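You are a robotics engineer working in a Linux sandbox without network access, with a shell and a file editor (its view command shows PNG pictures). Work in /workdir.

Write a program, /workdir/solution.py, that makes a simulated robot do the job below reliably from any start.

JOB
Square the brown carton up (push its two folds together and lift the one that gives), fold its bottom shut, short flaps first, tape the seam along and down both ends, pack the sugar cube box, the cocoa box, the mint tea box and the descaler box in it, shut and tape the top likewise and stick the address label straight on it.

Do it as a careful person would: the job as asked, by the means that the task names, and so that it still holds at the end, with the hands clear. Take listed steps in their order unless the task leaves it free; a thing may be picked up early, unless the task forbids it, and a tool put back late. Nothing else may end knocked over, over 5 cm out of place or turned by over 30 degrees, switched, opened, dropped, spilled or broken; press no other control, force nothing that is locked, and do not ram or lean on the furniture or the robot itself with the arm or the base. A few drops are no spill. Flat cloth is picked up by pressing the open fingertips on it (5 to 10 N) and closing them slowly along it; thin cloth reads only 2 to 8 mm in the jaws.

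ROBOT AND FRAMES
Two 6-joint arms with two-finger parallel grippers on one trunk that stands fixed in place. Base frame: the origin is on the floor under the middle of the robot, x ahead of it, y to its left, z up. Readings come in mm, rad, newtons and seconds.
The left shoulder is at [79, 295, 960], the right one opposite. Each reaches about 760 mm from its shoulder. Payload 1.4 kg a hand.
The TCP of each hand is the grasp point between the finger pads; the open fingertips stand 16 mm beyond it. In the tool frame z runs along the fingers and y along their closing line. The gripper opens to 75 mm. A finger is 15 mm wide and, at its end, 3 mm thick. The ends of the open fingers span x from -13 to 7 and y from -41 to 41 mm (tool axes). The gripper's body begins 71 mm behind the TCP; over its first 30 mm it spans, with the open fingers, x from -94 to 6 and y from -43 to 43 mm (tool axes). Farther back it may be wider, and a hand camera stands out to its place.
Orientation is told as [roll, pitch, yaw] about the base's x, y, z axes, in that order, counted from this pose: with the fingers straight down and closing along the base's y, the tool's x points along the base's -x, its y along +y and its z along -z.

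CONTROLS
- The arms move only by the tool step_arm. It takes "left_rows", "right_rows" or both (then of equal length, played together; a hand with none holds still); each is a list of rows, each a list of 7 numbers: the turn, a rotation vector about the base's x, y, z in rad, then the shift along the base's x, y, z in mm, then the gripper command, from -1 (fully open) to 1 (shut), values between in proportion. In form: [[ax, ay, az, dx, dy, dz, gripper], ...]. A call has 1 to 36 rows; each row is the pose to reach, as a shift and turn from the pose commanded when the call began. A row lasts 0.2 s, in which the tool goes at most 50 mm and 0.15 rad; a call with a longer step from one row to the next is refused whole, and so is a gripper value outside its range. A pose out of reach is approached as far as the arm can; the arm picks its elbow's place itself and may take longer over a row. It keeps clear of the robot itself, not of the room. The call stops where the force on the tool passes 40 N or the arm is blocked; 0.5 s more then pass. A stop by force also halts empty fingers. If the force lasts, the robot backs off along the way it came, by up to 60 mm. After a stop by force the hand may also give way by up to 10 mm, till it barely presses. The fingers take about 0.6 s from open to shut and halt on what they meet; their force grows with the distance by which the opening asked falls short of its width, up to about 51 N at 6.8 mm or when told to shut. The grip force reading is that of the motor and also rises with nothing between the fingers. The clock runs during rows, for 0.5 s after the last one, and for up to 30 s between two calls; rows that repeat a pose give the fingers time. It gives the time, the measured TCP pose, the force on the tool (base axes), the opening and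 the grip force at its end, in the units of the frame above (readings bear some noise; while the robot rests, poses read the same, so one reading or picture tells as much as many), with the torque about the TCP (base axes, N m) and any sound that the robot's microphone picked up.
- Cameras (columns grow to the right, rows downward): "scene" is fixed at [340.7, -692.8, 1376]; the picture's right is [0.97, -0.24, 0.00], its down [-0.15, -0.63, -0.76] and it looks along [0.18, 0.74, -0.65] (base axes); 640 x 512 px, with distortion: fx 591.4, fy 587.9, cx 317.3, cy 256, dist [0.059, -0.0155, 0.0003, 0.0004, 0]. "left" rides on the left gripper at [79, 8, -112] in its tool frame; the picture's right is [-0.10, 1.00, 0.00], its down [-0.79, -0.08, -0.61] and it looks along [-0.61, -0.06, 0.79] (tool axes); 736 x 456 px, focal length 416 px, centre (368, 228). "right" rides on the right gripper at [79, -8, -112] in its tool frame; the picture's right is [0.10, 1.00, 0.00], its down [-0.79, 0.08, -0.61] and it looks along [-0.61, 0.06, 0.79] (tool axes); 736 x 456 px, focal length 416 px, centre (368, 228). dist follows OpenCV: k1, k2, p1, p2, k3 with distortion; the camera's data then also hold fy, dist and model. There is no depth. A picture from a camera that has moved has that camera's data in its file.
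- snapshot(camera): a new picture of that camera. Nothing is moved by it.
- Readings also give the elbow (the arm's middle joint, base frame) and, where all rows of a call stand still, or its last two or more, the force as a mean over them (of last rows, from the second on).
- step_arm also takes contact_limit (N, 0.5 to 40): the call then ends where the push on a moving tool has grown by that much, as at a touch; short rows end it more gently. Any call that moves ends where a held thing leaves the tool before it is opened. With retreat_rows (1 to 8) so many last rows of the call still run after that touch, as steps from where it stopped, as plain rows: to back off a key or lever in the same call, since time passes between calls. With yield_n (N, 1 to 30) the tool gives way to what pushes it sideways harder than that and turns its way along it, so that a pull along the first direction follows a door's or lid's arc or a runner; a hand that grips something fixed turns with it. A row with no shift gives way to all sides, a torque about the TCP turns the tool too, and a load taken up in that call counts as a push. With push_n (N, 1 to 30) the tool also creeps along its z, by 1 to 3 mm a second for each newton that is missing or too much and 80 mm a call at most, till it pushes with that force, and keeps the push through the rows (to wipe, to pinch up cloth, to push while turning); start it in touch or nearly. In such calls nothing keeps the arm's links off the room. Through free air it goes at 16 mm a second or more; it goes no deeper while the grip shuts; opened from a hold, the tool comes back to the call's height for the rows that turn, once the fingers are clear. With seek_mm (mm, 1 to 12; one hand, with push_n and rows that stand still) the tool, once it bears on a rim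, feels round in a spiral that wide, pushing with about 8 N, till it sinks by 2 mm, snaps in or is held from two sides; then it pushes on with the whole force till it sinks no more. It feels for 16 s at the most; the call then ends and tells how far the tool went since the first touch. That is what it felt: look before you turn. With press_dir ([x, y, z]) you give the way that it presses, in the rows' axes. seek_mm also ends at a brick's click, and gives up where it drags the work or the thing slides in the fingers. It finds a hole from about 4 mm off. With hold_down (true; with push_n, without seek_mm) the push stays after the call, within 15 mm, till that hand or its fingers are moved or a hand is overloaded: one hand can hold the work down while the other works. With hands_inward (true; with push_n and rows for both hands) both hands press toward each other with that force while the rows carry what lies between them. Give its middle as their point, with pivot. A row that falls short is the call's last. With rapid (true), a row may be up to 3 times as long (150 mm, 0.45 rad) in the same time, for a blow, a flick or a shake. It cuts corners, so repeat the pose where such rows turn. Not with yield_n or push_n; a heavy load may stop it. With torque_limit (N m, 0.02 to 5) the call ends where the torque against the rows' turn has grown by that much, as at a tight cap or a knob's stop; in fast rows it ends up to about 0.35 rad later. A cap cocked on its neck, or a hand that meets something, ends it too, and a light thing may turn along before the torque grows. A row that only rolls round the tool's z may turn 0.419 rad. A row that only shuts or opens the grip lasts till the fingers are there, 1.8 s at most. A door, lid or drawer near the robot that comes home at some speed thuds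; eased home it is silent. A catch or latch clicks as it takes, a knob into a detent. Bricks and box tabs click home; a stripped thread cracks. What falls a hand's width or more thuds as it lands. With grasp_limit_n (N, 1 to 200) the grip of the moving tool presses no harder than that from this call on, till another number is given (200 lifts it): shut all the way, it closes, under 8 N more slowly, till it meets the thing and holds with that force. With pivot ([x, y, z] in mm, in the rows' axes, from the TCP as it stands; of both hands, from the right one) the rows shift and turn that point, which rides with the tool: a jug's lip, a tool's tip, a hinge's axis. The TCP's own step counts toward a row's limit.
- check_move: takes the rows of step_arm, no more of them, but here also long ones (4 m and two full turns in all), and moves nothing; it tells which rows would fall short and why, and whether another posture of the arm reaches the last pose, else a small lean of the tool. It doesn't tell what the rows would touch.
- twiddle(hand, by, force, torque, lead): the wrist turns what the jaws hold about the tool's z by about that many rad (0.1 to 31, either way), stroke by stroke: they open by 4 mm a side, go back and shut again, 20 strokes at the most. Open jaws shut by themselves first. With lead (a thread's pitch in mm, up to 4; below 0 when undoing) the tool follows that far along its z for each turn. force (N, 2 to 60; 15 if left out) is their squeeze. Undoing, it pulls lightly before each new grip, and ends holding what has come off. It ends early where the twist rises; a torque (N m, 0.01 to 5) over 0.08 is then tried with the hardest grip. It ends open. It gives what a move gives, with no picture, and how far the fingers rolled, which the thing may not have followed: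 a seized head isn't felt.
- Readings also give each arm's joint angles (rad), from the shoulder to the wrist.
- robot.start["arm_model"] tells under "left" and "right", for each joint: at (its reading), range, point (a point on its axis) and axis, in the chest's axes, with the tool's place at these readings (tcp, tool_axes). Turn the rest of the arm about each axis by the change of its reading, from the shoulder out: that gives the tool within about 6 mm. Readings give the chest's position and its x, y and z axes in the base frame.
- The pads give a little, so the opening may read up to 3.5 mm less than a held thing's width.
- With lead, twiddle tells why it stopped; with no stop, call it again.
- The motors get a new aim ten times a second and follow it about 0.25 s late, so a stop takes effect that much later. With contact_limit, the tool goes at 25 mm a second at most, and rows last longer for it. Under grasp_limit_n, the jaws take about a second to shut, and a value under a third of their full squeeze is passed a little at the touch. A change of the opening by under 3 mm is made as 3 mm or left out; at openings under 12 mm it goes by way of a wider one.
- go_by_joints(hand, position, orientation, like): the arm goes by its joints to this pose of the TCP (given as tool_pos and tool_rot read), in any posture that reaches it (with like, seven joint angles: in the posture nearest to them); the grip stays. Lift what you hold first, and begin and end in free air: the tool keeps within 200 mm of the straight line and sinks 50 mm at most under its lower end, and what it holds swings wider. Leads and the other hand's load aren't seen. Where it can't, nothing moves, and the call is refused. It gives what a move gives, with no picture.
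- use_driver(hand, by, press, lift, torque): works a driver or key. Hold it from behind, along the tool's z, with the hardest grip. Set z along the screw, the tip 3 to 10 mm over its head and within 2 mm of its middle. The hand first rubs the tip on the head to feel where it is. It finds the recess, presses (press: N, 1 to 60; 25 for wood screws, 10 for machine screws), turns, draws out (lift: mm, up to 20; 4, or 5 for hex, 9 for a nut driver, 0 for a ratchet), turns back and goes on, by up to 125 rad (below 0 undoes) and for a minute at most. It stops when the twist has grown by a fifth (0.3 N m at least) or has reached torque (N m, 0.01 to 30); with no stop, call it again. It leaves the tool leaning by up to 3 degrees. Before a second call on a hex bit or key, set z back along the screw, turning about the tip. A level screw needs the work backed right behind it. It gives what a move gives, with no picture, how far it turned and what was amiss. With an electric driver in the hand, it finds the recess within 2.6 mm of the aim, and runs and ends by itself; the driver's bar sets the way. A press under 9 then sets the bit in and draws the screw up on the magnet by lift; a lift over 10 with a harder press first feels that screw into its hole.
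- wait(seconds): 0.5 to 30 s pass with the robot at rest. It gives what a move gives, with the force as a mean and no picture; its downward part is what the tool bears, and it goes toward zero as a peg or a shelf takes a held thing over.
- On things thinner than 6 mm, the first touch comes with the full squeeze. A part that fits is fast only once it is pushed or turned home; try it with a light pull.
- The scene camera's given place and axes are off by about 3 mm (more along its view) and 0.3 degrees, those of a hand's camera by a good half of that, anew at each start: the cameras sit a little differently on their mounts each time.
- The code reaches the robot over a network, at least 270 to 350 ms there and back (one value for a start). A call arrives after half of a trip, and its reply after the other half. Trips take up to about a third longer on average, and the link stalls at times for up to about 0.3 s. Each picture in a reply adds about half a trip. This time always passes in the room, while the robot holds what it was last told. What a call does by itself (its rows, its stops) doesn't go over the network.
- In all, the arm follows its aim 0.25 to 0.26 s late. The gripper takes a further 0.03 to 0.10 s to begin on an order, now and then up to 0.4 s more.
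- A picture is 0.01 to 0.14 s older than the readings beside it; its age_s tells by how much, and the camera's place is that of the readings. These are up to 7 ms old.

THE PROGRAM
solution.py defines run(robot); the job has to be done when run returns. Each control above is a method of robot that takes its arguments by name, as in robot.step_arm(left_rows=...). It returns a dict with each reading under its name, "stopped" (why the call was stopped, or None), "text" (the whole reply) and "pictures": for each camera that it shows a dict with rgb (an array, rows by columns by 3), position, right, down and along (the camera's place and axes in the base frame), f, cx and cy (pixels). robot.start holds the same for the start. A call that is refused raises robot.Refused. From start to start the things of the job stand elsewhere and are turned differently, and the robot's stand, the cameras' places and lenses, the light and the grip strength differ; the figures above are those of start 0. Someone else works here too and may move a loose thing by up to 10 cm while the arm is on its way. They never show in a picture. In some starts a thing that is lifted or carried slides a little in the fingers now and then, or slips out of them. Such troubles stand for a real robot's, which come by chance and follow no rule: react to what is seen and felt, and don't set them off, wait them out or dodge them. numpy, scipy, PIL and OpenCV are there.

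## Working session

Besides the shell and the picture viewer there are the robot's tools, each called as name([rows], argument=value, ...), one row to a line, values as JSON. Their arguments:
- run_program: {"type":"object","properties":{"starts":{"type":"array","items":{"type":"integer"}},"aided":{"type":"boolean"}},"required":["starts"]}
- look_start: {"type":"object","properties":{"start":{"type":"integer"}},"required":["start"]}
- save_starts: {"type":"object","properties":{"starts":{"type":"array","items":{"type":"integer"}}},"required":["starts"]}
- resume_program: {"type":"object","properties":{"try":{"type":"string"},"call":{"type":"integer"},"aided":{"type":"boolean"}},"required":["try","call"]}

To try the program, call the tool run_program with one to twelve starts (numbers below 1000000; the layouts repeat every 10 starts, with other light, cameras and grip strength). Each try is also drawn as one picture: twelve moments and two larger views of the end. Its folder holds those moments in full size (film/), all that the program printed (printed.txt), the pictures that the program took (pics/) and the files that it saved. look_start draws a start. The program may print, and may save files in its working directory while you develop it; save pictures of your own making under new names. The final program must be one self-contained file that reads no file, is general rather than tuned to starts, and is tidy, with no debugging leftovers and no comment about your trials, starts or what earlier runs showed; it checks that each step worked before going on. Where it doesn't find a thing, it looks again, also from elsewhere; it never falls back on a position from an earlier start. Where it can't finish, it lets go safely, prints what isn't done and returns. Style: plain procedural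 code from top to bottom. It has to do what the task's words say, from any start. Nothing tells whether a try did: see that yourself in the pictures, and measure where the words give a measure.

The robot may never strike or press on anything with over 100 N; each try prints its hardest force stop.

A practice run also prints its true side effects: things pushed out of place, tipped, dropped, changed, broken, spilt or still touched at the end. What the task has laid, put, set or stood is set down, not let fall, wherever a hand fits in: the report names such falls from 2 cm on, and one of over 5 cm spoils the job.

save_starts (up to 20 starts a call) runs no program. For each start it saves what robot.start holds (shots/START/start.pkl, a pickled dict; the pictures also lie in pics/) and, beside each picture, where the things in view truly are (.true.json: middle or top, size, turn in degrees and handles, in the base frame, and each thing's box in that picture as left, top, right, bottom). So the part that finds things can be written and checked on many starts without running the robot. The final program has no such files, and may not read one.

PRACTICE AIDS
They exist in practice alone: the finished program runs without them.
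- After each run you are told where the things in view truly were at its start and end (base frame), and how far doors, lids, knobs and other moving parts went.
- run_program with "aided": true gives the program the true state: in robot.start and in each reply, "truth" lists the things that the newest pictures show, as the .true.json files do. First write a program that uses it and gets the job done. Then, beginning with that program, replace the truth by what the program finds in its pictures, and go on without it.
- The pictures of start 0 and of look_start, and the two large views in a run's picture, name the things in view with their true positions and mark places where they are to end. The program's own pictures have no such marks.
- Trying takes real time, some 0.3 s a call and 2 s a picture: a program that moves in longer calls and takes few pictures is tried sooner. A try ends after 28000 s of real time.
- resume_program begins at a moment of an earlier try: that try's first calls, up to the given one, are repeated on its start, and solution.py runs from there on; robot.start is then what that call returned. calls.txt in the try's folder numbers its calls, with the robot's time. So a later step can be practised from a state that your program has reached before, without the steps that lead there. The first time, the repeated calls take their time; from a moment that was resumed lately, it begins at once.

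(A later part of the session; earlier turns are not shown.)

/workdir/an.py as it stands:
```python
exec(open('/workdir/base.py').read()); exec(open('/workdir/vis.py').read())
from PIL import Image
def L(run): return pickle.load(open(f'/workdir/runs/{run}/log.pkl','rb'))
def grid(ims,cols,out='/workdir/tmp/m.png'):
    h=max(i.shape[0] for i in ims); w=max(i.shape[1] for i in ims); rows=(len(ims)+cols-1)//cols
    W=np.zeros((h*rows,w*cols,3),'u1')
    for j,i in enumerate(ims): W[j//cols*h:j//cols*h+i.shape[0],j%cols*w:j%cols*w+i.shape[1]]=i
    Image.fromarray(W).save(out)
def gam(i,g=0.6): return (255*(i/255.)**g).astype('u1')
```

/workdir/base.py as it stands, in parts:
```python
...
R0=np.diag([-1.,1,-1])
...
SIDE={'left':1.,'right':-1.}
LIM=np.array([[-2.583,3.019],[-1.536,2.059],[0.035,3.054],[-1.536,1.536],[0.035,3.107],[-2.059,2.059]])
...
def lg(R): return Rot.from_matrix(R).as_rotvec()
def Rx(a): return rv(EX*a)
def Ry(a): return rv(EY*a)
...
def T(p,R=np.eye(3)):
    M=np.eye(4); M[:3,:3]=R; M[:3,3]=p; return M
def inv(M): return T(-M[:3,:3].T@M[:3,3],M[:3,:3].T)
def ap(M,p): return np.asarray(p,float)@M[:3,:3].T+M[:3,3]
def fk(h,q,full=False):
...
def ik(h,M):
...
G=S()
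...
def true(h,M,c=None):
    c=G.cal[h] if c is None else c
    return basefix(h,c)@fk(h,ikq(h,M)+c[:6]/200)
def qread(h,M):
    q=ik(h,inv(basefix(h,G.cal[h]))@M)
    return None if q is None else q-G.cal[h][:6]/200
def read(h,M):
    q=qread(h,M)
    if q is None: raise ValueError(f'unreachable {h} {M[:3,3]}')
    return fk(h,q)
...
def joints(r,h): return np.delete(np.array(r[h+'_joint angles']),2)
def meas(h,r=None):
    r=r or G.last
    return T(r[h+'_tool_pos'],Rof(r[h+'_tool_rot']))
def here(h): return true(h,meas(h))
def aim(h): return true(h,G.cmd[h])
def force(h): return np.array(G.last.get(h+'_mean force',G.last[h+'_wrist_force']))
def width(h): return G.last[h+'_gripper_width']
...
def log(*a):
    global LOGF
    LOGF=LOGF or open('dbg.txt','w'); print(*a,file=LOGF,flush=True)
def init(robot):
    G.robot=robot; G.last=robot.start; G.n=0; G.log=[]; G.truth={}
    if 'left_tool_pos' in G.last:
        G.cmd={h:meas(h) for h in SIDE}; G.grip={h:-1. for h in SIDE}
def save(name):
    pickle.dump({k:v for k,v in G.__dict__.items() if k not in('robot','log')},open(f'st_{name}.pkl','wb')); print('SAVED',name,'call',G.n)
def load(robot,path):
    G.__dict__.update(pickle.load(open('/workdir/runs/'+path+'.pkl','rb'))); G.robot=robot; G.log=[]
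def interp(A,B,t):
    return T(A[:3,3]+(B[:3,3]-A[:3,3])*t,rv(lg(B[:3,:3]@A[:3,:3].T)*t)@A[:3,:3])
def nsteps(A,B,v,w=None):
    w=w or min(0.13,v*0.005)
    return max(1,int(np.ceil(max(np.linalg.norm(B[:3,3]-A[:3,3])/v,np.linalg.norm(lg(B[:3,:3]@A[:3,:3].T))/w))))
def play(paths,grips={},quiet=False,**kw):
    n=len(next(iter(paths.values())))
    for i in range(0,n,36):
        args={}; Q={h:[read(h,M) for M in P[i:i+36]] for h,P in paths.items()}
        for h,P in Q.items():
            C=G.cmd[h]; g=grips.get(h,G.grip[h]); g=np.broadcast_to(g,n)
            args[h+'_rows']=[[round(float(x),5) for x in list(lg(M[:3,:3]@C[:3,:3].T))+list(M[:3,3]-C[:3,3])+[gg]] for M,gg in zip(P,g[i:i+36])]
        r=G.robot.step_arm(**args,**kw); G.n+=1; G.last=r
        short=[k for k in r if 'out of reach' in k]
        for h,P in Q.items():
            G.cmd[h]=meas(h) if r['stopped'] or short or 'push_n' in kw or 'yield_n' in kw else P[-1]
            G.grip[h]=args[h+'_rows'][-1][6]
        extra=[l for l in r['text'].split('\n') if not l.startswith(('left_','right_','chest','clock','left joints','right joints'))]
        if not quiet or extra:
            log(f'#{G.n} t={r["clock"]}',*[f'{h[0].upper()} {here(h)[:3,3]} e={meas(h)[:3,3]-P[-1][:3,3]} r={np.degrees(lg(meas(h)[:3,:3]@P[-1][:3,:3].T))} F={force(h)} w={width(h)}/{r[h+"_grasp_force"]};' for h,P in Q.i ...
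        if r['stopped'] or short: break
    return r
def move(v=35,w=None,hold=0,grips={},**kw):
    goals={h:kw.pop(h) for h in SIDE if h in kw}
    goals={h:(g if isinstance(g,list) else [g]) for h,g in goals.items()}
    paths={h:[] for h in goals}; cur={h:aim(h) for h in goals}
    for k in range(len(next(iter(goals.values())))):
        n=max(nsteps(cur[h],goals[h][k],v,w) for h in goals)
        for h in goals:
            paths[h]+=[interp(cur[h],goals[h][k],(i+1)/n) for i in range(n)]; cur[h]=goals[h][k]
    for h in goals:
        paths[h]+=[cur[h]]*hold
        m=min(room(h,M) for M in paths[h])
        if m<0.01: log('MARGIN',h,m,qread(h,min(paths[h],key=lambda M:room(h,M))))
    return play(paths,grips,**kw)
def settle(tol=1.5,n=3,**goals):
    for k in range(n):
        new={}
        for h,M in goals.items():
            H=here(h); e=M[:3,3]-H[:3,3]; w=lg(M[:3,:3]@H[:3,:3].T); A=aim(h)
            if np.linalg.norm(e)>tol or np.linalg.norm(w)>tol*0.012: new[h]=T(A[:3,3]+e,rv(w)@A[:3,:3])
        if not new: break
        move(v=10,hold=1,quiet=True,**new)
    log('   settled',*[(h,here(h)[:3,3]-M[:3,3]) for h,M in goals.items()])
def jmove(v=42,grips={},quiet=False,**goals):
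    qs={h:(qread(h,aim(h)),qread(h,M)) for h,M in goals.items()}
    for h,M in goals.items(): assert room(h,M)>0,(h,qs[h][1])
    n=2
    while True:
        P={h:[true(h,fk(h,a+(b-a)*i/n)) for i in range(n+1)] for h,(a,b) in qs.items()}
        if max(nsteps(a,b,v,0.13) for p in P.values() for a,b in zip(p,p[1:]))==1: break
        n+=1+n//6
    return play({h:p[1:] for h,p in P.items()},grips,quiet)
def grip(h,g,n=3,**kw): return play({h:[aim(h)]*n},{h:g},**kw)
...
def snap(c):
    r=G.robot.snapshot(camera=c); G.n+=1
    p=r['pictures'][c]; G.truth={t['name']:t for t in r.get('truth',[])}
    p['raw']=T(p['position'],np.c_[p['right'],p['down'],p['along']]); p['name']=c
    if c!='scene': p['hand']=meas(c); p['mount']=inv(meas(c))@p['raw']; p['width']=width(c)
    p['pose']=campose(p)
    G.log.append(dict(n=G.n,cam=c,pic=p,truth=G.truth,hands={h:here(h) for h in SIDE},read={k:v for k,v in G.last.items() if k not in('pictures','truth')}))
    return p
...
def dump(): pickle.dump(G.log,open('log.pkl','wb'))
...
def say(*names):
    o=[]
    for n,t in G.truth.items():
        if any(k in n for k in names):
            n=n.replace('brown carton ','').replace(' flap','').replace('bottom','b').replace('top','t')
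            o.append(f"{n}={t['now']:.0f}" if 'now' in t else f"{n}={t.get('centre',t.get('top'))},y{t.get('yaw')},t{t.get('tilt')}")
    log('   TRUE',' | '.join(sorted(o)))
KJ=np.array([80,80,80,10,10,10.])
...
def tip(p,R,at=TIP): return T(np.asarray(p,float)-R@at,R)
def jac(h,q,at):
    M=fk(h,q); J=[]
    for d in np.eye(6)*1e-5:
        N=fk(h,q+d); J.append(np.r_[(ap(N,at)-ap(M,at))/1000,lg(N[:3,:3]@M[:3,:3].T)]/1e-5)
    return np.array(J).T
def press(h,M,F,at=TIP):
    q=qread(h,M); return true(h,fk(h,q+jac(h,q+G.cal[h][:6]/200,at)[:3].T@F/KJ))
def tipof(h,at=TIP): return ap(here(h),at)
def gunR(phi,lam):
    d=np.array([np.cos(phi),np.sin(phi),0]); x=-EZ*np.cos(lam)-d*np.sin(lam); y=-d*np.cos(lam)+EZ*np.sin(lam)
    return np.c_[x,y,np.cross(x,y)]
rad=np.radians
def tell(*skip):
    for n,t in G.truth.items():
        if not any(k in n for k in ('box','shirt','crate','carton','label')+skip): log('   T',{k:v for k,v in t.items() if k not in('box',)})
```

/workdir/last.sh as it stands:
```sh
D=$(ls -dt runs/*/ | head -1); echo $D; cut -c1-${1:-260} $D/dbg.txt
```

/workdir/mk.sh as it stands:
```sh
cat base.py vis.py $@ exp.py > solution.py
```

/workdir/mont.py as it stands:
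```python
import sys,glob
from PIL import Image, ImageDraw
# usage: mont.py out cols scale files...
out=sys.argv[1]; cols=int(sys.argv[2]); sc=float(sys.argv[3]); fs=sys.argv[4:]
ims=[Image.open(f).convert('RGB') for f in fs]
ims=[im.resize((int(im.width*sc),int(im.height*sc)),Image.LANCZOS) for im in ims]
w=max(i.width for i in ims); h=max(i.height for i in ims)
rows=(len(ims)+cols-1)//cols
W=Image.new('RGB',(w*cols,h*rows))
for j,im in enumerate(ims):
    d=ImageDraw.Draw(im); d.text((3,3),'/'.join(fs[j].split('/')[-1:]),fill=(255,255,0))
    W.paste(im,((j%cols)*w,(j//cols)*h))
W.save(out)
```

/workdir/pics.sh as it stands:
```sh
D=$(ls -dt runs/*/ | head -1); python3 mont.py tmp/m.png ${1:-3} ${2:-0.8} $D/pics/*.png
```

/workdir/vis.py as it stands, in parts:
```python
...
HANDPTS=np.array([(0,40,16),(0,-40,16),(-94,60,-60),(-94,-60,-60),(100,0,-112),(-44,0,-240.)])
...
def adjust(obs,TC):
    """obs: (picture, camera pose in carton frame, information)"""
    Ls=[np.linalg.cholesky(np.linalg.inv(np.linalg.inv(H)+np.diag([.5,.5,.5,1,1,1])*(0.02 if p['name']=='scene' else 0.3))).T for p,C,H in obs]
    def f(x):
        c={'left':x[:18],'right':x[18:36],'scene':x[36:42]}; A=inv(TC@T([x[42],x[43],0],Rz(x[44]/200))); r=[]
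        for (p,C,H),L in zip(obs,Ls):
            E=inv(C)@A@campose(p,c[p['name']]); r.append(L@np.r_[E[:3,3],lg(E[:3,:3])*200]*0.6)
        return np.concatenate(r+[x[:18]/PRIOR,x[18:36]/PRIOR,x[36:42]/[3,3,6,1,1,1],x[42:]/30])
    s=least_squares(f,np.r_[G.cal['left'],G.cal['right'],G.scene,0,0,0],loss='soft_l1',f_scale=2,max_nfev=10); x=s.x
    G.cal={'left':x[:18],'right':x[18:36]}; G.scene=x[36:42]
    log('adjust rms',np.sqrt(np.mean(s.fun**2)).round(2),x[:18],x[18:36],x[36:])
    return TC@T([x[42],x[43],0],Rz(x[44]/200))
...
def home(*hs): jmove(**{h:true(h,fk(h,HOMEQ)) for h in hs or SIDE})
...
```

View /workdir/tmp/m.png

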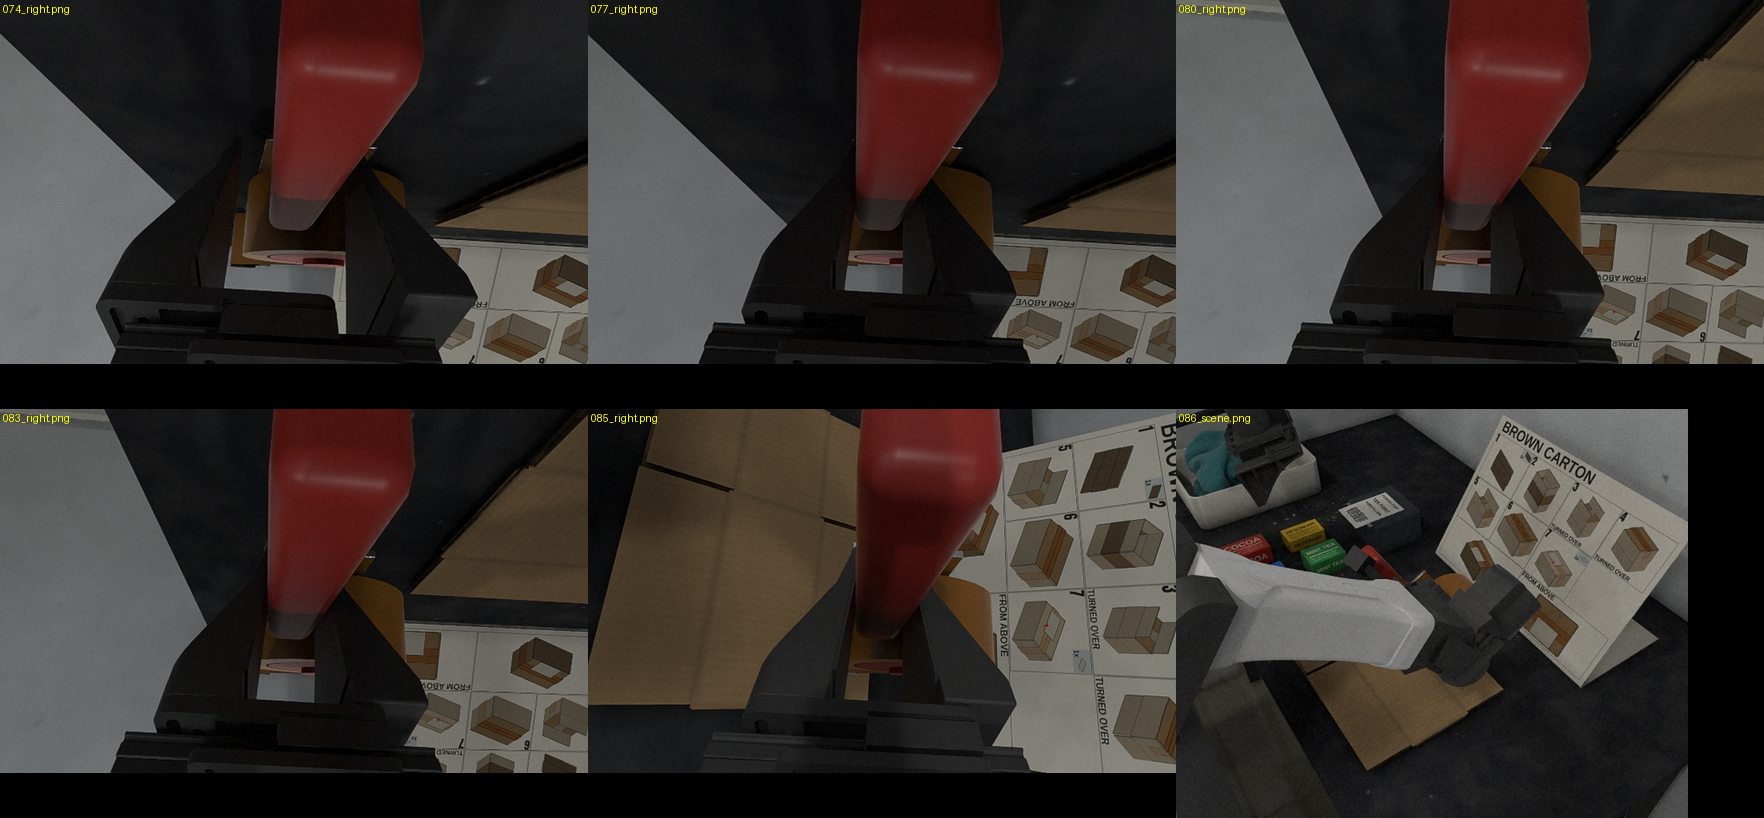

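```bash
cd /workdir; cat > exp.py <<'E'
def run(robot):
    init(robot); rng=np.random.default_rng(0); data=[]
    home('left','right'); 
    q={h:HOMEQ.copy() for h in SIDE}
    for k in range(70):
        goal={}
        for h in SIDE:
            while True:
                n=q[h]+rng.uniform(-1,1,6)*[0.25,0.25,0.25,0.35,0.35,0.5]*(1 if k%3 else 0.1)
                P=ap(fk(h,n),HANDPTS)
                if (n>LIM[:,0]+0.1).all() and (n<LIM[:,1]-0.1).all() and n[2]>0.6 and P[:,2].min()>900 and P[:,0].max()<640 and P[:,0].min()>200 and (P[:,1]*SIDE[h]).min()>60 and (P[:,1]*SIDE[h]).max()<480 and 1.8<n[1:4].sum()<3.6: break
            goal[h]=n
        jmove(quiet=True,v=42 if k%2 else 12,**{h:fk(h,goal[h]) for h in SIDE})
        data.append({h:(q[h],goal[h],joints(G.last,h),ik(h,meas(h)),force(h),G.last[h+'_wrist_torque']) for h in SIDE}); q=goal
    pickle.dump(data,open('fr.pkl','wb'))
E
sh mk.sh
```

```text
(no output)
```

run_program(starts=[2,13], aided=true)

```text
start 2: the program ran to its end; ended at 147 s after 71 calls; force stops 0; side effects: none; picture: runs/014_start2/film.png
truly, at the start (base frame, mm): brown carton middle [455.0, 44.0, 752.0], turned -90.0 degrees; sugar cube box middle [360.0, 244.0, 768.0], turned 0.0 degrees; brown carton inside top [410.0, 44.0, 828.0], turned -90.0 degrees; cocoa box middle [360.0, 344.0, 770.0], turned 0.0 degrees; mint tea box middle [485.0, 244.0, 770.0], turned 0.0 degrees; descaler box middle [485.0, 344.0, 765.0], turned 0.0 degrees; address label middle [614.0, 269.0, 825.0], turned -90.0 degrees; brown carton front bottom flap middle [366.0, 44.0, 752.0], turned to 0.0 degrees (shut 90.0, open 0.0); brown carton left bottom flap middle [370.0, 74.0, 758.0], turned to 0.0 degrees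 (shut 90.0, open 0.0); brown carton back bottom flap middle [366.0, -106.0, 761.0], turned to 0.0 degrees (shut 90.0, open 0.0); brown carton right bottom flap middle [370.0, -136.0, 754.0], turned to -0.0 degrees (shut 90.0, open 0.0); brown carton left wall middle [455.0, 74.0, 758.0], turned to 2.0 degrees (shut 90.0, open 0.0); brown carton back wall middle [455.0, -106.0, 761.0], turned to 178.0 degrees (shut 90.0, open 0.0); brown carton right wall middle [455.0, -136.0, 754.0], turned to 2.0 degrees (shut 90.0, open 0.0); brown carton left top flap middle [540.0, 74.0, 758.0], turned to 0.0 degrees (shut 90.0, open 0.0); brown carton front top flap middle [544.0, 44.0, 752.0], turned to 0.0 degrees (shut 90.0, open 0.0)
truly, at the end (base frame, mm): brown carton middle [455.0, 44.0, 752.0], turned -90.0 degrees; sugar cube box middle [360.0, 244.0, 768.0], turned 0.0 degrees; brown carton inside top [410.0, 44.0, 828.0], turned -90.0 degrees; cocoa box middle [360.0, 344.0, 770.0], turned 0.0 degrees; mint tea box middle [485.0, 244.0, 770.0], turned 0.0 degrees; descaler box middle [485.0, 344.0, 765.0], turned 0.0 degrees; address label middle [614.0, 269.0, 825.0], turned -90.0 degrees; red tape gun middle [479.0, -331.0, 779.0], turned 0.0 degrees; brown carton right top flap middle [540.0, -136.0, 754.0], turned to -0.0 degrees (shut 90.0, open 0.0); brown carton back top flap middle [544.0, -106.0, 761.0], turned to 0.0 degrees (shut 90.0, open 0.0); brown carton right wall middle [455.0, -136.0, 754.0], turned to 2.0 degrees (shut 90.0, open 0.0); brown carton back wall middle [455.0, -106.0, 761.0], turned to 178.0 degrees (shut 90.0, open 0.0); brown carton right bottom flap middle [370.0, -136.0, 754.0], turned to -0.0 degrees (shut 90.0, open 0.0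); brown carton back bottom flap middle [366.0, -106.0, 761.0], turned to 0.0 degrees (shut 90.0, open 0.0); teal t-shirt middle [438.0, 592.0, 799.0], its own corners (two of the hem, then the upper outer ends) [[445.0, 500.0, 758.0], [420.0, 603.0, 757.0], [562.0, 512.0, 767.0], [378.0, 525.0, 756.0]], the middle of its top edge [469.0, 701.0, 759.0], 12% lying open; carton leaflet middle [790.0, -61.0, 883.0], turned -90.0 degrees
truly, parts that move: brown carton front bottom flap turns from 90 (shut) to 0 (open) degrees: 0 at the start, 0 to 0 on the way, 0 at the end; brown carton left bottom flap turns from 90 (shut) to 0 (open) degrees: 0 at the start, 0 to 0 on the way, 0 at the end; brown carton back bottom flap turns from 90 (shut) to 0 (open) degrees: 0 at the start, 0 to 0 on the way, 0 at the end; brown carton right bottom flap turns from 90 (shut) to 0 (open) degrees: -0 at the start, -0 to -0 on the way, -0 at the end; brown carton left wall turns from 90 (shut) to 0 (open) degrees: 2 at the start, 2 to 2 on the way, 2 at the end; brown carton back wall turns from 90 (shut) to 0 (open) degrees: 178 at the start, 178 to 178 on the way, 178 at the end; brown carton right wall turns from 90 (shut) to 0 (open) degrees: 2 at the start, 2 to 2 on the way, 2 at the end; brown carton left top flap turns from 90 (shut) to 0 (open) degrees: 0 at the start, 0 to 0 on the way, 0 at the end

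start 13: the program ran to its end; ended at 153 s after 71 calls; force stops 0; side effects: none; picture: runs/014_start13/film.png
truly, at the start (base frame, mm): brown carton middle [481.0, -40.0, 752.0], turned -99.0 degrees; sugar cube box middle [356.0, 161.0, 768.0], turned -14.0 degrees; brown carton inside top [437.0, -33.0, 828.0], turned -99.0 degrees; cocoa box middle [366.0, 269.0, 770.0], turned -18.0 degrees; mint tea box middle [470.0, 143.0, 770.0], turned -1.0 degrees; descaler box middle [480.0, 221.0, 765.0], turned 7.0 degrees; address label middle [599.0, 174.0, 825.0], turned -95.0 degrees; brown carton front bottom flap middle [393.0, -27.0, 752.0], turned to 0.0 degrees (shut 90.0, open 0.0); brown carton back bottom flap middle [370.0, -175.0, 761.0], turned to 0.0 degrees (shut 90.0, open 0.0); brown carton left bottom flap middle [401.0, 3.0, 758.0], turned to 0.0 degrees (shut 90.0, open 0.0); brown carton right bottom flap middle [370.0, -205.0, 754.0], turned to -0.0 degrees (shut 90.0, open 0.0); brown carton back wall middle [458.0, -188.0, 761.0], turned to 178.0 degrees (shut 90.0, open 0.0); brown carton left wall middle [485.0, -10.0, 758.0], turned to 2.0 degrees (shut 90.0, open 0.0); brown carton right wall middle [454.0, -218.0, 754.0], turned to 2.0 degrees (shut 90.0, open 0.0); brown carton left top flap middle [569.0, -23.0, 758.0], turned to 0.0 degrees (shut 90.0, open 0.0); brown carton front top flap middle [569.0, -53.0, 752.0], turned to 0.0 degrees (shut 90.0, open 0.0)
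truly, at the end (base frame, mm): brown carton middle [481.0, -40.0, 752.0], turned -99.0 degrees; sugar cube box middle [356.0, 161.0, 768.0], turned -14.0 degrees; brown carton inside top [437.0, -33.0, 828.0], turned -99.0 degrees; cocoa box middle [366.0, 269.0, 770.0], turned -18.0 degrees; mint tea box middle [470.0, 143.0, 770.0], turned -1.0 degrees; descaler box middle [480.0, 221.0, 765.0], turned 7.0 degrees; address label middle [599.0, 174.0, 825.0], turned -95.0 degrees; brown carton back top flap middle [546.0, -201.0, 761.0], turned to 0.0 degrees (shut 90.0, open 0.0); brown carton back wall middle [458.0, -188.0, 761.0], turned to 178.0 degrees (shut 90.0, open 0.0); brown carton right top flap middle [538.0, -231.0, 754.0], turned to -0.0 degrees (shut 90.0, open 0.0); brown carton right wall middle [454.0, -218.0, 754.0], turned to 2.0 degrees (shut 90.0, open 0.0); teal t-shirt middle [438.0, 492.0, 799.0], its own corners (two of the hem, then the upper outer ends) [[445.0, 400.0, 758.0], [420.0, 503.0, 757.0], [561.0, 412.0, 767.0], [378.0, 425.0, 756.0]], the middle of its top edge [469.0, 601.0, 759.0], 12% lying open; brown carton back bottom flap middle [370.0, -175.0, 761.0], turned to 0.0 degrees (shut 90.0, open 0.0); brown carton right bottom flap middle [370.0, -205.0, 754.0], turned to -0.0 degrees (shut 90.0, open 0.0); carton leaflet middle [784.0, -190.0, 883.0], turned -86.0 degrees; red tape gun middle [479.0, -419.0, 779.0], turned 5.0 degrees
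truly, parts that move: brown carton front bottom flap turns from 90 (shut) to 0 (open) degrees: 0 at the start, 0 to 0 on the way, 0 at the end; brown carton back bottom flap turns from 90 (shut) to 0 (open) degrees: 0 at the start, 0 to 0 on the way, 0 at the end; brown carton left bottom flap turns from 90 (shut) to 0 (open) degrees: 0 at the start, 0 to 0 on the way, 0 at the end; brown carton right bottom flap turns from 90 (shut) to 0 (open) degrees: -0 at the start, -0 to -0 on the way, -0 at the end; brown carton back wall turns from 90 (shut) to 0 (open) degrees: 178 at the start, 178 to 178 on the way, 178 at the end; brown carton left wall turns from 90 (shut) to 0 (open) degrees: 2 at the start, 2 to 2 on the way, 2 at the end; brown carton right wall turns from 90 (shut) to 0 (open) degrees: 2 at the start, 2 to 2 on the way, 2 at the end; brown carton left top flap turns from 90 (shut) to 0 (open) degrees: 0 at the start, 0 to 0 on the way, 0 at the end
```

```bash
cd /workdir; cat > t.py <<'E'
exec(open('an.py').read())
import glob
from PIL import ImageDraw
np.set_printoptions(precision=2)
ims=[]
for f in sorted(glob.glob('runs/014*/fr.pkl')):
    D=pickle.load(open(f,'rb'))
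    for h in SIDE:
        q0,q1,j,m=[np.array([d[h][k] for d in D]) for k in range(4)]
        e=(m-q1)*1000; dq=q1-np.r_[q0[:1],m[:-1]]
        print(f,h,'ik-vs-read',abs(m-j).max(0)*1000)
        for i in range(6):
            big=abs(dq[:,i])>0.04; s=np.sign(dq[big,i])
            A=np.c_[s*0+1,s]; c=np.linalg.lstsq(A,e[big,i],rcond=None)[0]
            print('  J',i+1,'bias, fric mrad',c,'res',(e[big,i]-A@c).std().round(2))
            im=np.full((200,300,3),255,'u1'); cv2.line(im,(0,100),(300,100),(200,200,200)); cv2.line(im,(150,0),(150,200),(200,200,200))
            for k,(a,b) in enumerate(zip(dq[:,i],e[:,i])): cv2.circle(im,(int(150+np.sign(a)*np.sqrt(abs(a))*200),int(100-b*3)),2,(255,0,0) if k%2 else (0,0,255),-1)
            ims.append(im)
grid(ims,6)
E
python3 t.py
```

```text
runs/014_start13/fr.pkl left ik-vs-read [2.09 2.53 3.24 4.07 2.77 3.54]
  J 1 bias, fric mrad [-0.03 -4.16] res 1.69
  J 2 bias, fric mrad [  0.3  -10.94] res 5.86
  J 3 bias, fric mrad [  3.92 -10.66] res 8.84
  J 4 bias, fric mrad [ 0.82 -9.12] res 6.59
  J 5 bias, fric mrad [ 0.26 -7.62] res 2.48
  J 6 bias, fric mrad [ 0.58 -6.53] res 3.6
runs/014_start13/fr.pkl right ik-vs-read [1.56 2.08 2.93 3.49 2.57 2.57]
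  J 1 bias, fric mrad [-0.69 -3.88] res 2.7
  J 2 bias, fric mrad [  1.49 -11.03] res 4.36
  J 3 bias, fric mrad [ 0.59 -6.79] res 6.89
  J 4 bias, fric mrad [ 0.93 -8.79] res 6.21
  J 5 bias, fric mrad [ -0.21 -11.05] res 3.26
  J 6 bias, fric mrad [ 0.49 -7.12] res 4.3
runs/014_start2/fr.pkl left ik-vs-read [1.68 2.3  3.31 3.13 2.29 3.77]
  J 1 bias, fric mrad [-0.51 -4.  ] res 1.4
  J 2 bias, fric mrad [  1.22 -12.51] res 4.34
  J 3 bias, fric mrad [-0.12 -9.04] res 4.03
  J 4 bias, fric mrad [  1.93 -11.63] res 4.03
  J 5 bias, fric mrad [-0.56 -9.04] res 2.17
  J 6 bias, fric mrad [-0.4  -7.04] res 2.64
runs/014_start2/fr.pkl right ik-vs-read [2.02 2.34 4.54 3.5  2.88 2.97]
  J 1 bias, fric mrad [ 0.79 -4.04] res 1.42
  J 2 bias, fric mrad [ -0.91 -10.2 ] res 2.79
  J 3 bias, fric mrad [ 2.58 -9.04] res 5.01
  J 4 bias, fric mrad [ -1.54 -10.8 ] res 3.89
  J 5 bias, fric mrad [ 0.31 -8.94] res 2.76
  J 6 bias, fric mrad [-0.61 -7.25] res 2.88
```

View /workdir/tmp/m.png

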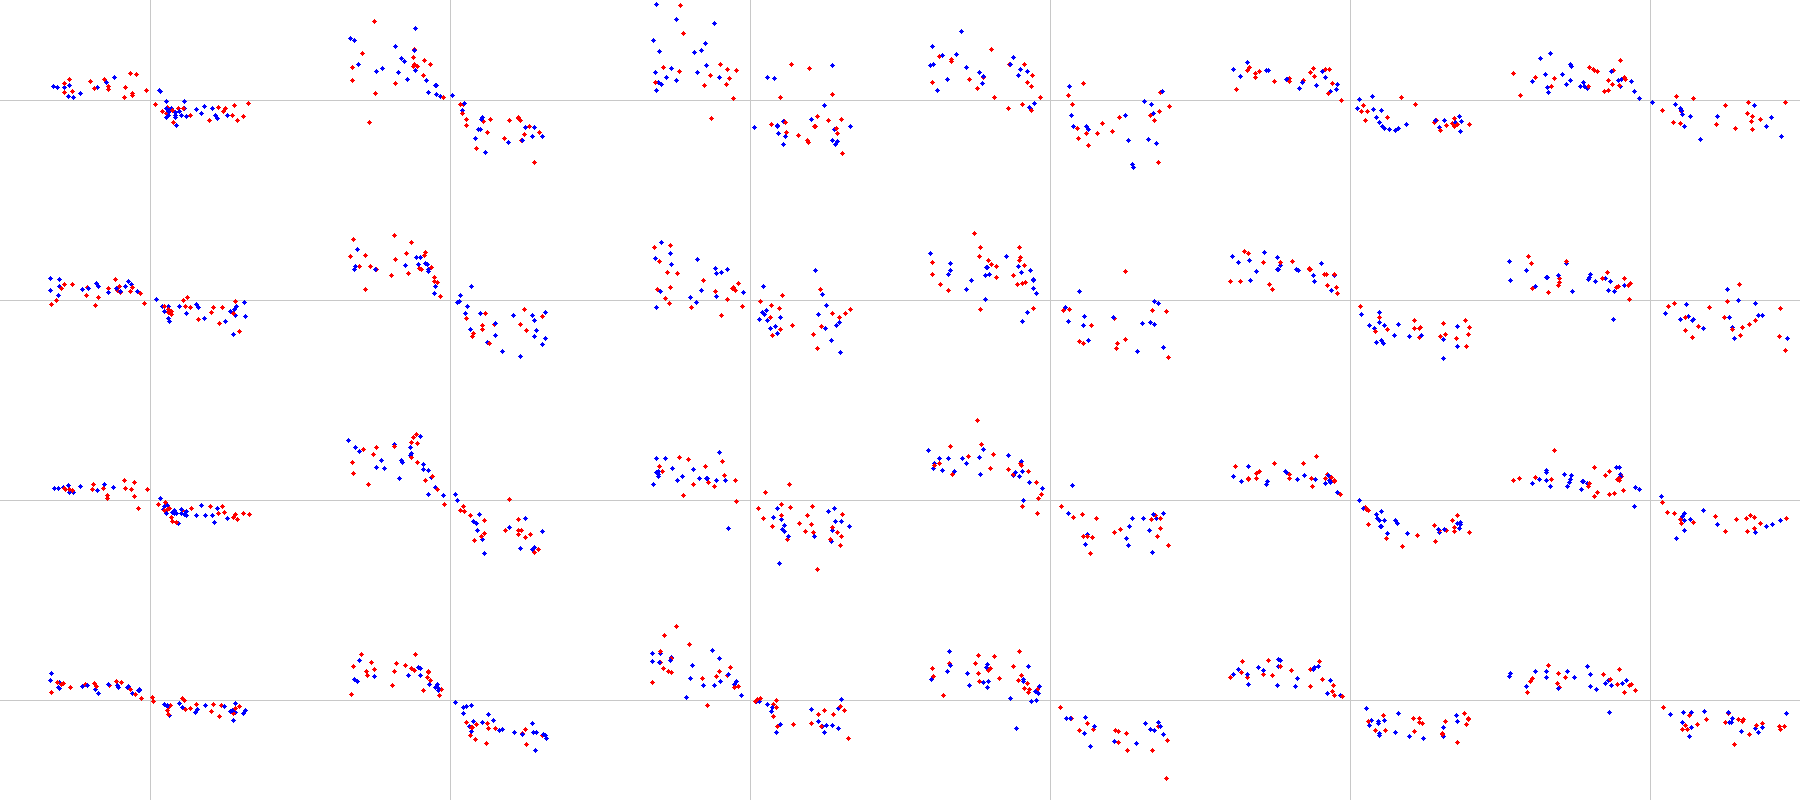

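```bash
cd /workdir; python3 - <<'E'
s=open('base.py').read()
a=s.index('def play('); b=s.index('def move(')
s=s[:a]+'''FRIC=np.array([4,11,9,10,9,7])/1000
def command(h,M):
    q=qread(h,M)
    if q is None: raise ValueError(f'unreachable {h} {M[:3,3]}')
    G.lag[h]=np.clip(G.lag[h]+4*(q-G.q[h]),-FRIC,FRIC); G.q[h]=q
    w,at=G.load[h]
    return fk(h,q+G.lag[h]+G.trim[h]+(jac(h,q,at)[2]*w/KJ if w else 0))
def resync(h):
    G.cmd[h]=meas(h); G.goal[h]=here(h); G.q[h]=qread(h,here(h)); G.lag[h]=np.zeros(6); G.trim[h]=np.zeros(6)
def play(paths,grips={},quiet=False,**kw):
    rows={h:[] for h in paths}; cur=dict(G.cmd); n=len(next(iter(paths.values())))
    gs={h:np.broadcast_to(grips.get(h,G.grip[h]),n) for h in paths}
    for i in range(n):
        new={h:command(h,P[i]) for h,P in paths.items()}; k=max(nsteps(cur[h],new[h],48,0.145) for h in paths)
        for h in paths: rows[h]+=[(interp(cur[h],new[h],(j+1)/k),gs[h][i]) for j in range(k)]
        cur.update(new)
    for h,P in paths.items(): G.goal[h]=P[-1]
    for i in range(0,len(next(iter(rows.values()))),36):
        args={}
        for h,P in rows.items():
            C=G.cmd[h]
            args[h+'_rows']=[[round(float(x),5) for x in list(lg(M[:3,:3]@C[:3,:3].T))+list(M[:3,3]-C[:3,3])+[g]] for M,g in P[i:i+36]]
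        r=G.robot.step_arm(**args,**kw); G.n+=1; G.last=r
        extra=[l for l in r['text'].split('\\n') if not l.startswith(('left_','right_','chest','clock','left joints','right joints'))]
        short=any('short' in l or 'reach' in l for l in extra)
        if not quiet or extra:
            log(f'#{G.n} t={r["clock"]}',*[f'{h[0].upper()} {here(h)[:3,3]} e={here(h)[:3,3]-G.goal[h][:3,3]} r={np.degrees(lg(here(h)[:3,:3]@G.goal[h][:3,:3].T))} F={force(h)} w={width(h)}/{r[h+"_grasp_force"]};' for h in paths],extra or '')
        for h,P in rows.items():
            G.cmd[h],G.grip[h]=P[i:i+36][-1]
            if r['stopped'] or 'push_n' in kw or 'yield_n' in kw: resync(h)
        if r['stopped']: break
    return r
'''+s[b:]
a=s.index('def settle('); b=s.index('def jmove(')
s=s[:a]+'''def settle(*hs,tol=1.5,n=3,at=TIP0):
    for k in range(n):
        off=[h for h in hs if np.linalg.norm(ap(here(h),at)-ap(aim(h),at))>tol or np.linalg.norm(lg(here(h)[:3,:3]@aim(h)[:3,:3].T))>tol*0.012]
        if not off: break
        for h in off:
            e=G.q[h]-qread(h,here(h)); lag=np.where(abs(e)>0.003,np.sign(e)*FRIC,G.lag[h])
            G.trim[h]=np.clip(G.trim[h]+np.where(lag*G.lag[h]>0,e,e*0.5),-0.06,0.06); G.lag[h]=np.where(lag*G.lag[h]>0,G.lag[h],(lag+G.lag[h]*0)*0.6)
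        play({h:[aim(h)]*2 for h in off},quiet=True)
    log('   settled',k,*[(h,ap(here(h),at)-ap(aim(h),at)) for h in hs])
'''+s[b:]
s=s.replace("def aim(h): return true(h,G.cmd[h])","def aim(h): return G.goal[h]\nTIP0=np.array([-3,0,16.])")
s=s.replace("        G.cmd={h:meas(h) for h in SIDE}; G.grip={h:-1. for h in SIDE}","        G.cmd={}; G.goal={}; G.q={}; G.lag={}; G.trim={}; G.grip={h:-1. for h in SIDE}; G.load={h:(0,None) for h in SIDE}\n        for h in SIDE: resync(h)")
s=s.replace("G.robot=robot; G.log=[]\ndef interp","G.robot=robot; G.log=[]\n    if not hasattr(G,'goal'):\n        G.goal={h:true(h,G.cmd[h]) for h in SIDE}; G.q={h:ik(h,G.cmd[h]) for h in SIDE}; G.lag={h:np.zeros(6) for h in SIDE}; G.trim={h:np.zeros(6) for h in SIDE}; G.load={h:(0,None) for h in SIDE}\ndef interp")
s=s.replace("    qs={h:(qread(h,aim(h)),qread(h,M)) for h,M in goals.items()}","    qs={h:(G.q[h],qread(h,M)) for h,M in goals.items()}")
open('base.py','w').write(s)
s=open('vis.py').read()
s=s.replace("    log('adjust rms'","    for h in SIDE: G.goal[h]=true(h,fk(h,G.q[h]))\n    log('adjust rms'")
open('vis.py','w').write(s)
E
cat > exp.py <<'E'
def run(robot):
    load(robot,'013_start2/st_gun'); GP=G.GP; RO=inv(GP)[:3,3]
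    G.load['right']=(4.5,ap(inv(GP),[-125,50,0]))
    R=gunR(np.pi,rad(35)); g=lambda x,z,R=R: T([x,-110,z],R)@GP
    move(right=g(540,820),v=15); settle('right',at=RO); log(G.trim['right']*1000)
    # left holds carton
    RL=Rx(0.0)@Ry(-0.2)@R0
    jmove(left=tip([450,100,800],RL),grips={'left':1}); move(left=tip([450,100,757],RL),v=10); move(left=press('left',tip([450,100,757],RL),[0,0,-15]),v=10)
    move(right=g(540,780),v=8); settle('right',at=RO); snap('right'); tell()
    pr=lambda x,F: press('right',g(x,774),F,RO)
    move(right=pr(540,[0,0,-6]),v=6,hold=3); log('roller',tipof('right',RO)); snap('right'); tell()
    for x in (500,460,420,380):
        move(right=pr(x,[-2,0,-6]),v=8,hold=1); log('roller',tipof('right',RO))
    snap('right'); tell(); snap('scene'); say('carton')
    move(right=g(380,800),v=8,hold=1); log('roller',tipof('right',RO)); snap('right'); tell()
    save('t1'); dump()
E
sh mk.sh
```

```text
(no output)
```

resume_program(try="013_start2", call=66, aided=true)

```text
start 2: the program ran to its end; ended at 153 s after 22 calls; force stops 0; side effects: parcel left is still touched; parcel gun is still touched; picture: runs/015_start2/film.png
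truly, at the start (base frame, mm): brown carton middle [455.0, 44.0, 752.0], turned -90.0 degrees; sugar cube box middle [360.0, 244.0, 768.0], turned 0.0 degrees; brown carton inside top [410.0, 44.0, 828.0], turned -90.0 degrees; cocoa box middle [360.0, 344.0, 770.0], turned 0.0 degrees; mint tea box middle [485.0, 244.0, 770.0], turned 0.0 degrees; descaler box middle [485.0, 344.0, 765.0], turned 0.0 degrees; address label middle [614.0, 269.0, 825.0], turned -90.0 degrees; brown carton front bottom flap middle [366.0, 44.0, 752.0], turned to 0.0 degrees (shut 90.0, open 0.0); brown carton left bottom flap middle [370.0, 74.0, 758.0], turned to 0.0 degrees (shut 90.0, open 0.0); brown carton back bottom flap middle [366.0, -106.0, 761.0], turned to 0.0 degrees (shut 90.0, open 0.0); brown carton right bottom flap middle [370.0, -136.0, 754.0], turned to -0.0 degrees (shut 90.0, open 0.0); brown carton left wall middle [455.0, 74.0, 758.0], turned to 2.0 degrees (shut 90.0, open 0.0); brown carton back wall middle [455.0, -106.0, 761.0], turned to 178.0 degrees (shut 90.0, open 0.0); brown carton right wall middle [455.0, -136.0, 754.0], turned to 2.0 degrees (shut 90.0, open 0.0); brown carton left top flap middle [540.0, 74.0, 758.0], turned to 0.0 degrees (shut 90.0, open 0.0); brown carton front top flap middle [544.0, 44.0, 752.0], turned to 0.0 degrees (shut 90.0, open 0.0)
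truly, at the end (base frame, mm): brown carton middle [455.0, 44.0, 752.0], turned -90.0 degrees; sugar cube box middle [360.0, 244.0, 768.0], turned 0.0 degrees; brown carton inside top [410.0, 44.0, 828.0], turned -90.0 degrees; cocoa box middle [360.0, 344.0, 770.0], turned 0.0 degrees; mint tea box middle [485.0, 244.0, 770.0], turned 0.0 degrees; descaler box middle [485.0, 344.0, 765.0], turned 0.0 degrees; address label middle [614.0, 269.0, 825.0], turned -90.0 degrees; brown carton left wall middle [455.0, 74.0, 758.0], turned to 2.0 degrees (shut 90.0, open 0.0); brown carton left bottom flap middle [370.0, 74.0, 758.0], turned to 0.0 degrees (shut 90.0, open 0.0); red tape gun middle [343.0, -110.0, 952.0], turned 0.0 degrees; brown carton front bottom flap middle [366.0, 44.0, 752.0], turned to 0.1 degrees (shut 90.0, open 0.0); brown carton left top flap middle [540.0, 74.0, 758.0], turned to 0.0 degrees (shut 90.0, open 0.0); brown carton front top flap middle [544.0, 44.0, 752.0], turned to 0.0 degrees (shut 90.0, open 0.0); brown carton back wall middle [455.0, -106.0, 761.0], turned to 178.0 degrees (shut 90.0, open 0.0); brown carton back bottom flap middle [366.0, -106.0, 761.0], turned to 0.5 degrees (shut 90.0, open 0.0); brown carton back top flap middle [544.0, -106.0, 761.0], turned to 0.4 degrees (shut 90.0, open 0.0)
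truly, parts that move: brown carton front bottom flap turns from 90 (shut) to 0 (open) degrees: 0 at the start, 0 to 0.1 on the way, 0.1 at the end; brown carton left bottom flap turns from 90 (shut) to 0 (open) degrees: 0 at the start, 0 to 0 on the way, 0 at the end; brown carton back bottom flap turns from 90 (shut) to 0 (open) degrees: 0 at the start, 0 to 0.5 on the way, 0.5 at the end; brown carton right bottom flap turns from 90 (shut) to 0 (open) degrees: -0 at the start, -0.1 to -0 on the way, -0.1 at the end; brown carton left wall turns from 90 (shut) to 0 (open) degrees: 2 at the start, 2 to 2 on the way, 2 at the end; brown carton back wall turns from 90 (shut) to 0 (open) degrees: 178 at the start, 178 to 178 on the way, 178 at the end; brown carton right wall turns from 90 (shut) to 0 (open) degrees: 2 at the start, 2 to 2 on the way, 2 at the end; brown carton left top flap turns from 90 (shut) to 0 (open) degrees: 0 at the start, 0 to 0 on the way, 0 at the end
SAVED t1 call 88
```

```bash
cd /workdir; sh last.sh 300; sh pics.sh
```

```text
runs/015_start2/
#67 t=120.4 R [ 454.4 -103.3 1001.6] e=[ 0.5 -0.3  2. ] r=[-0.2 -0.5 -0.3] F=[ 0.7 -1.5 -0.7] w=21.9/54.1; 
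   settled 2 ('right', array([-1.5, -0.5, -3.5]))
[-0.7  4.6 -5.9  4.2  1.7 -4.9]
#71 t=126.0 L [440.4 103.3 812.2] e=[-3.4  3.3 -2.9] r=[0.3 0.6 0.1] F=[ 0.8 -0.6  0.9] w=0.0/37.8; 
#72 t=127.8 L [443.5 100.2 773.6] e=[-0.4  0.2  1.5] r=[ 0.  -0.1 -0. ] F=[-0.9  0.4  3.2] w=0.0/38.2; 
#73 t=129.9 L [442.1 101.  770.5] e=[ 28.6 -16.7  36.9] r=[-3.6 -6.4 -0. ] F=[ 0.7 -0.1 16.7] w=0.0/37.9; 
#74 t=131.7 R [ 453.5 -102.7  961. ] e=[-0.4  0.3  1.4] r=[-0.3 -0.4  0.1] F=[ 0.7 -1.7 -2.7] w=21.9/53.6; 
   settled 2 ('right', array([0.2, 0.9, 0. ]))
   T {'name': 'red tape gun', 'centre': [500.0, -110.0, 925.0], 'size': [307.0, 125.0, 58.0], 'yaw': -1.0, 'tilt': 90, 'foot_top_z': [762.0, 1087.0], 'handles': [[434.0, -110.0, 993.0]]}
#79 t=139.1 R [ 453.3 -103.2  953.8] e=[12.5  6.2 40.5] r=[ 3.1 -9.7  2.6] F=[-0.2 -0.8  4.8] w=21.9/53.9; 
roller [ 535.8 -112.1  772.6]
   T {'name': 'red tape gun', 'centre': [499.0, -111.0, 920.0], 'size': [307.0, 125.0, 58.0], 'yaw': -1.0, 'tilt': 89, 'foot_top_z': [757.0, 1083.0], 'handles': [[433.0, -110.0, 989.0]]}
#81 t=141.9 R [ 408.5 -101.3  955.1] e=[20.3  6.1 44.9] r=[  4.1 -13.7   3.4] F=[ 4.  -0.2  2.1] w=21.9/54.0; 
roller [ 487.7 -102.6  772.2]
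#82 t=144.2 R [ 368.  -101.3  954.7] e=[20.1  6.6 42.2] r=[  4.3 -13.7   3.4] F=[ 2.1 -0.4  1.9] w=21.9/54.3; 
roller [ 447.5 -102.   771.9]
#83 t=146.4 R [ 326.2 -100.8  954.9] e=[18.4  7.6 40.8] r=[  4.3 -13.5   3.6] F=[ 3.  -1.1  3.1] w=21.9/54.2; 
roller [ 405.2 -101.7  771.9]
#84 t=148.7 R [ 286.3 -101.1  954.4] e=[18.6  8.1 39.4] r=[  4.4 -13.4   3.4] F=[ 1.7 -0.2  2. ] w=21.9/54.2; 
roller [ 365.4 -102.1  771.5]
   T {'name': 'red tape gun', 'centre': [332.0, -108.0, 921.0], 'size': [307.0, 125.0, 58.0], 'yaw': 3.0, 'tilt': 91, 'foot_top_z': [757.0, 1084.0], 'handles': [[267.0, -111.0, 990.0]]}
   TRUE back b=0 | back wall=178 | brown carton=[455.0, 44.0, 752.0],y-90.0,t0 | front b=0 | front t=0 | inside=[410.0, 44.0, 828.0],y-90.0,tNone | left b=0 | left t=0 | left wall=2 | right b=-0
#87 t=152.4 R [ 296.4 -102.6  985.4] e=[2.5 0.4 5.8] r=[ 0.5 -1.5  0.1] F=[-2.2  1.  -4.7] w=21.9/53.8; 
roller [ 387.2 -108.   808. ]
   T {'name': 'red tape gun', 'centre': [343.0, -110.0, 952.0], 'size': [307.0, 125.0, 58.0], 'yaw': 0.0, 'tilt': 90, 'foot_top_z': [791.0, 1113.0], 'handles': [[274.0, -110.0, 1018.0]]}
```

View /workdir/tmp/m.png

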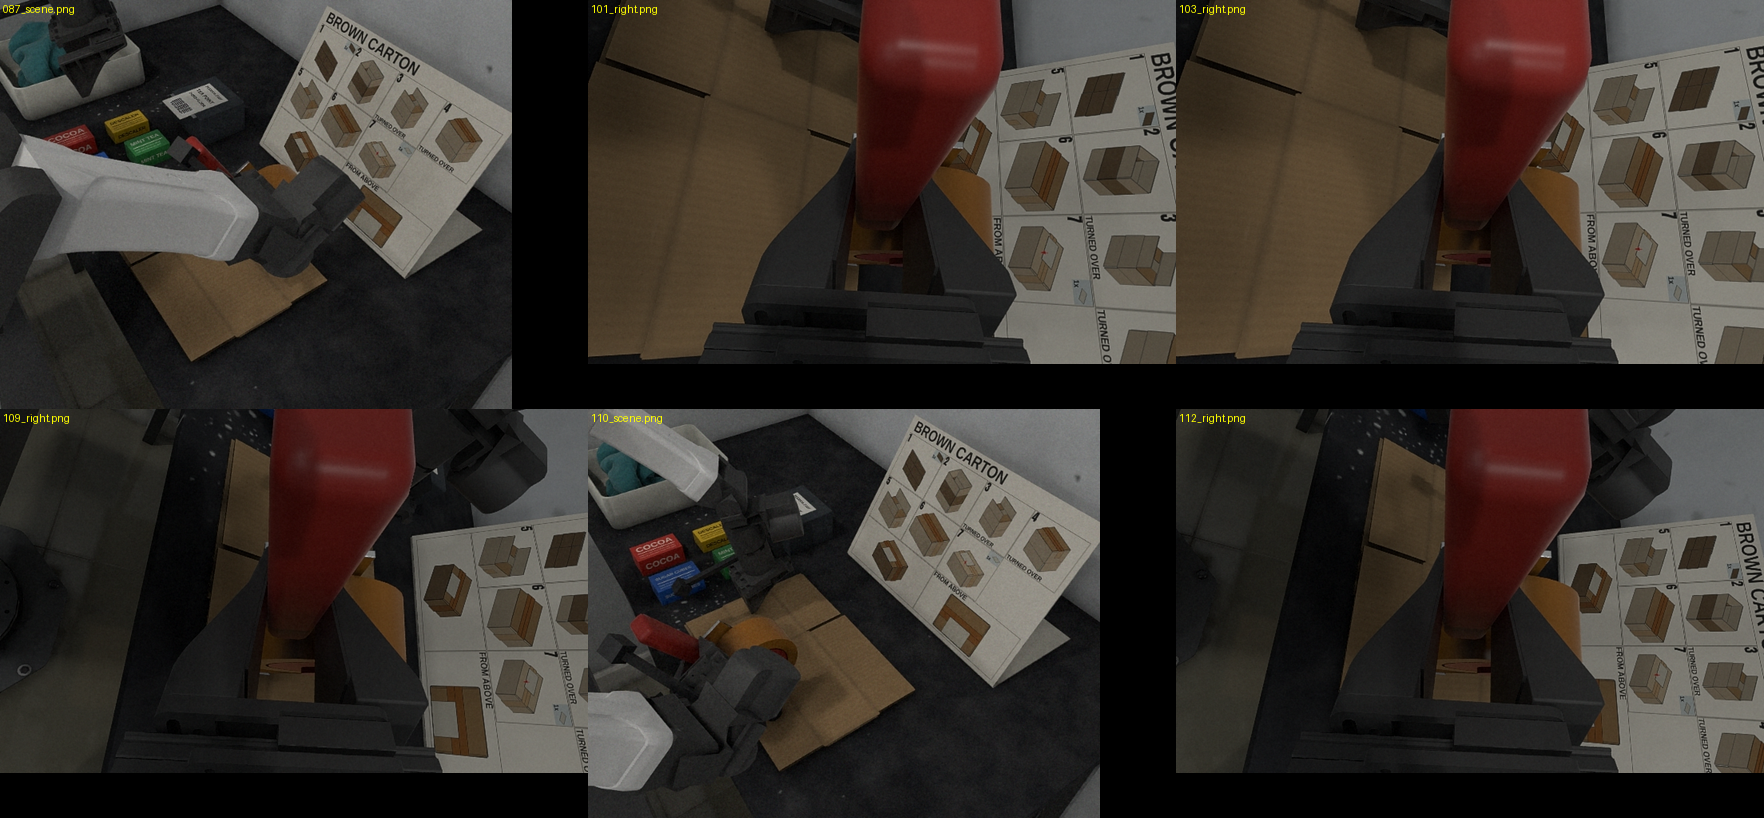

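```bash
cd /workdir; cat > exp.py <<'E'
def run(robot):
    load(robot,'015_start2/st_t1'); GP=G.GP; RO=inv(GP)[:3,3]
    for lam,F,y in ((35,12,-110),(15,12,-60),(55,10,-160)):
        R=gunR(np.pi,rad(lam)); g=lambda x,z: T([x,y,z],R)@GP
        log('TEST',lam,F)
        move(right=[g(450,830),g(540,820),g(540,782)],v=25,quiet=True)
        pr=lambda x,F: press('right',g(x,774),F,RO)
        move(right=pr(540,[0,0,-F]),v=8,hold=8); log('roller',tipof('right',RO))
        for x in (520,480,400):
            move(right=pr(x,[0,0,-F]),v=8,hold=1,quiet=True); log('roller',x,tipof('right',RO),force('right'))
        move(right=g(380,830),v=12,hold=1); log('roller',tipof('right',RO)); snap('scene'); tell('leaflet')
    dump()
E
sh mk.sh
```

```text
(no output)
```

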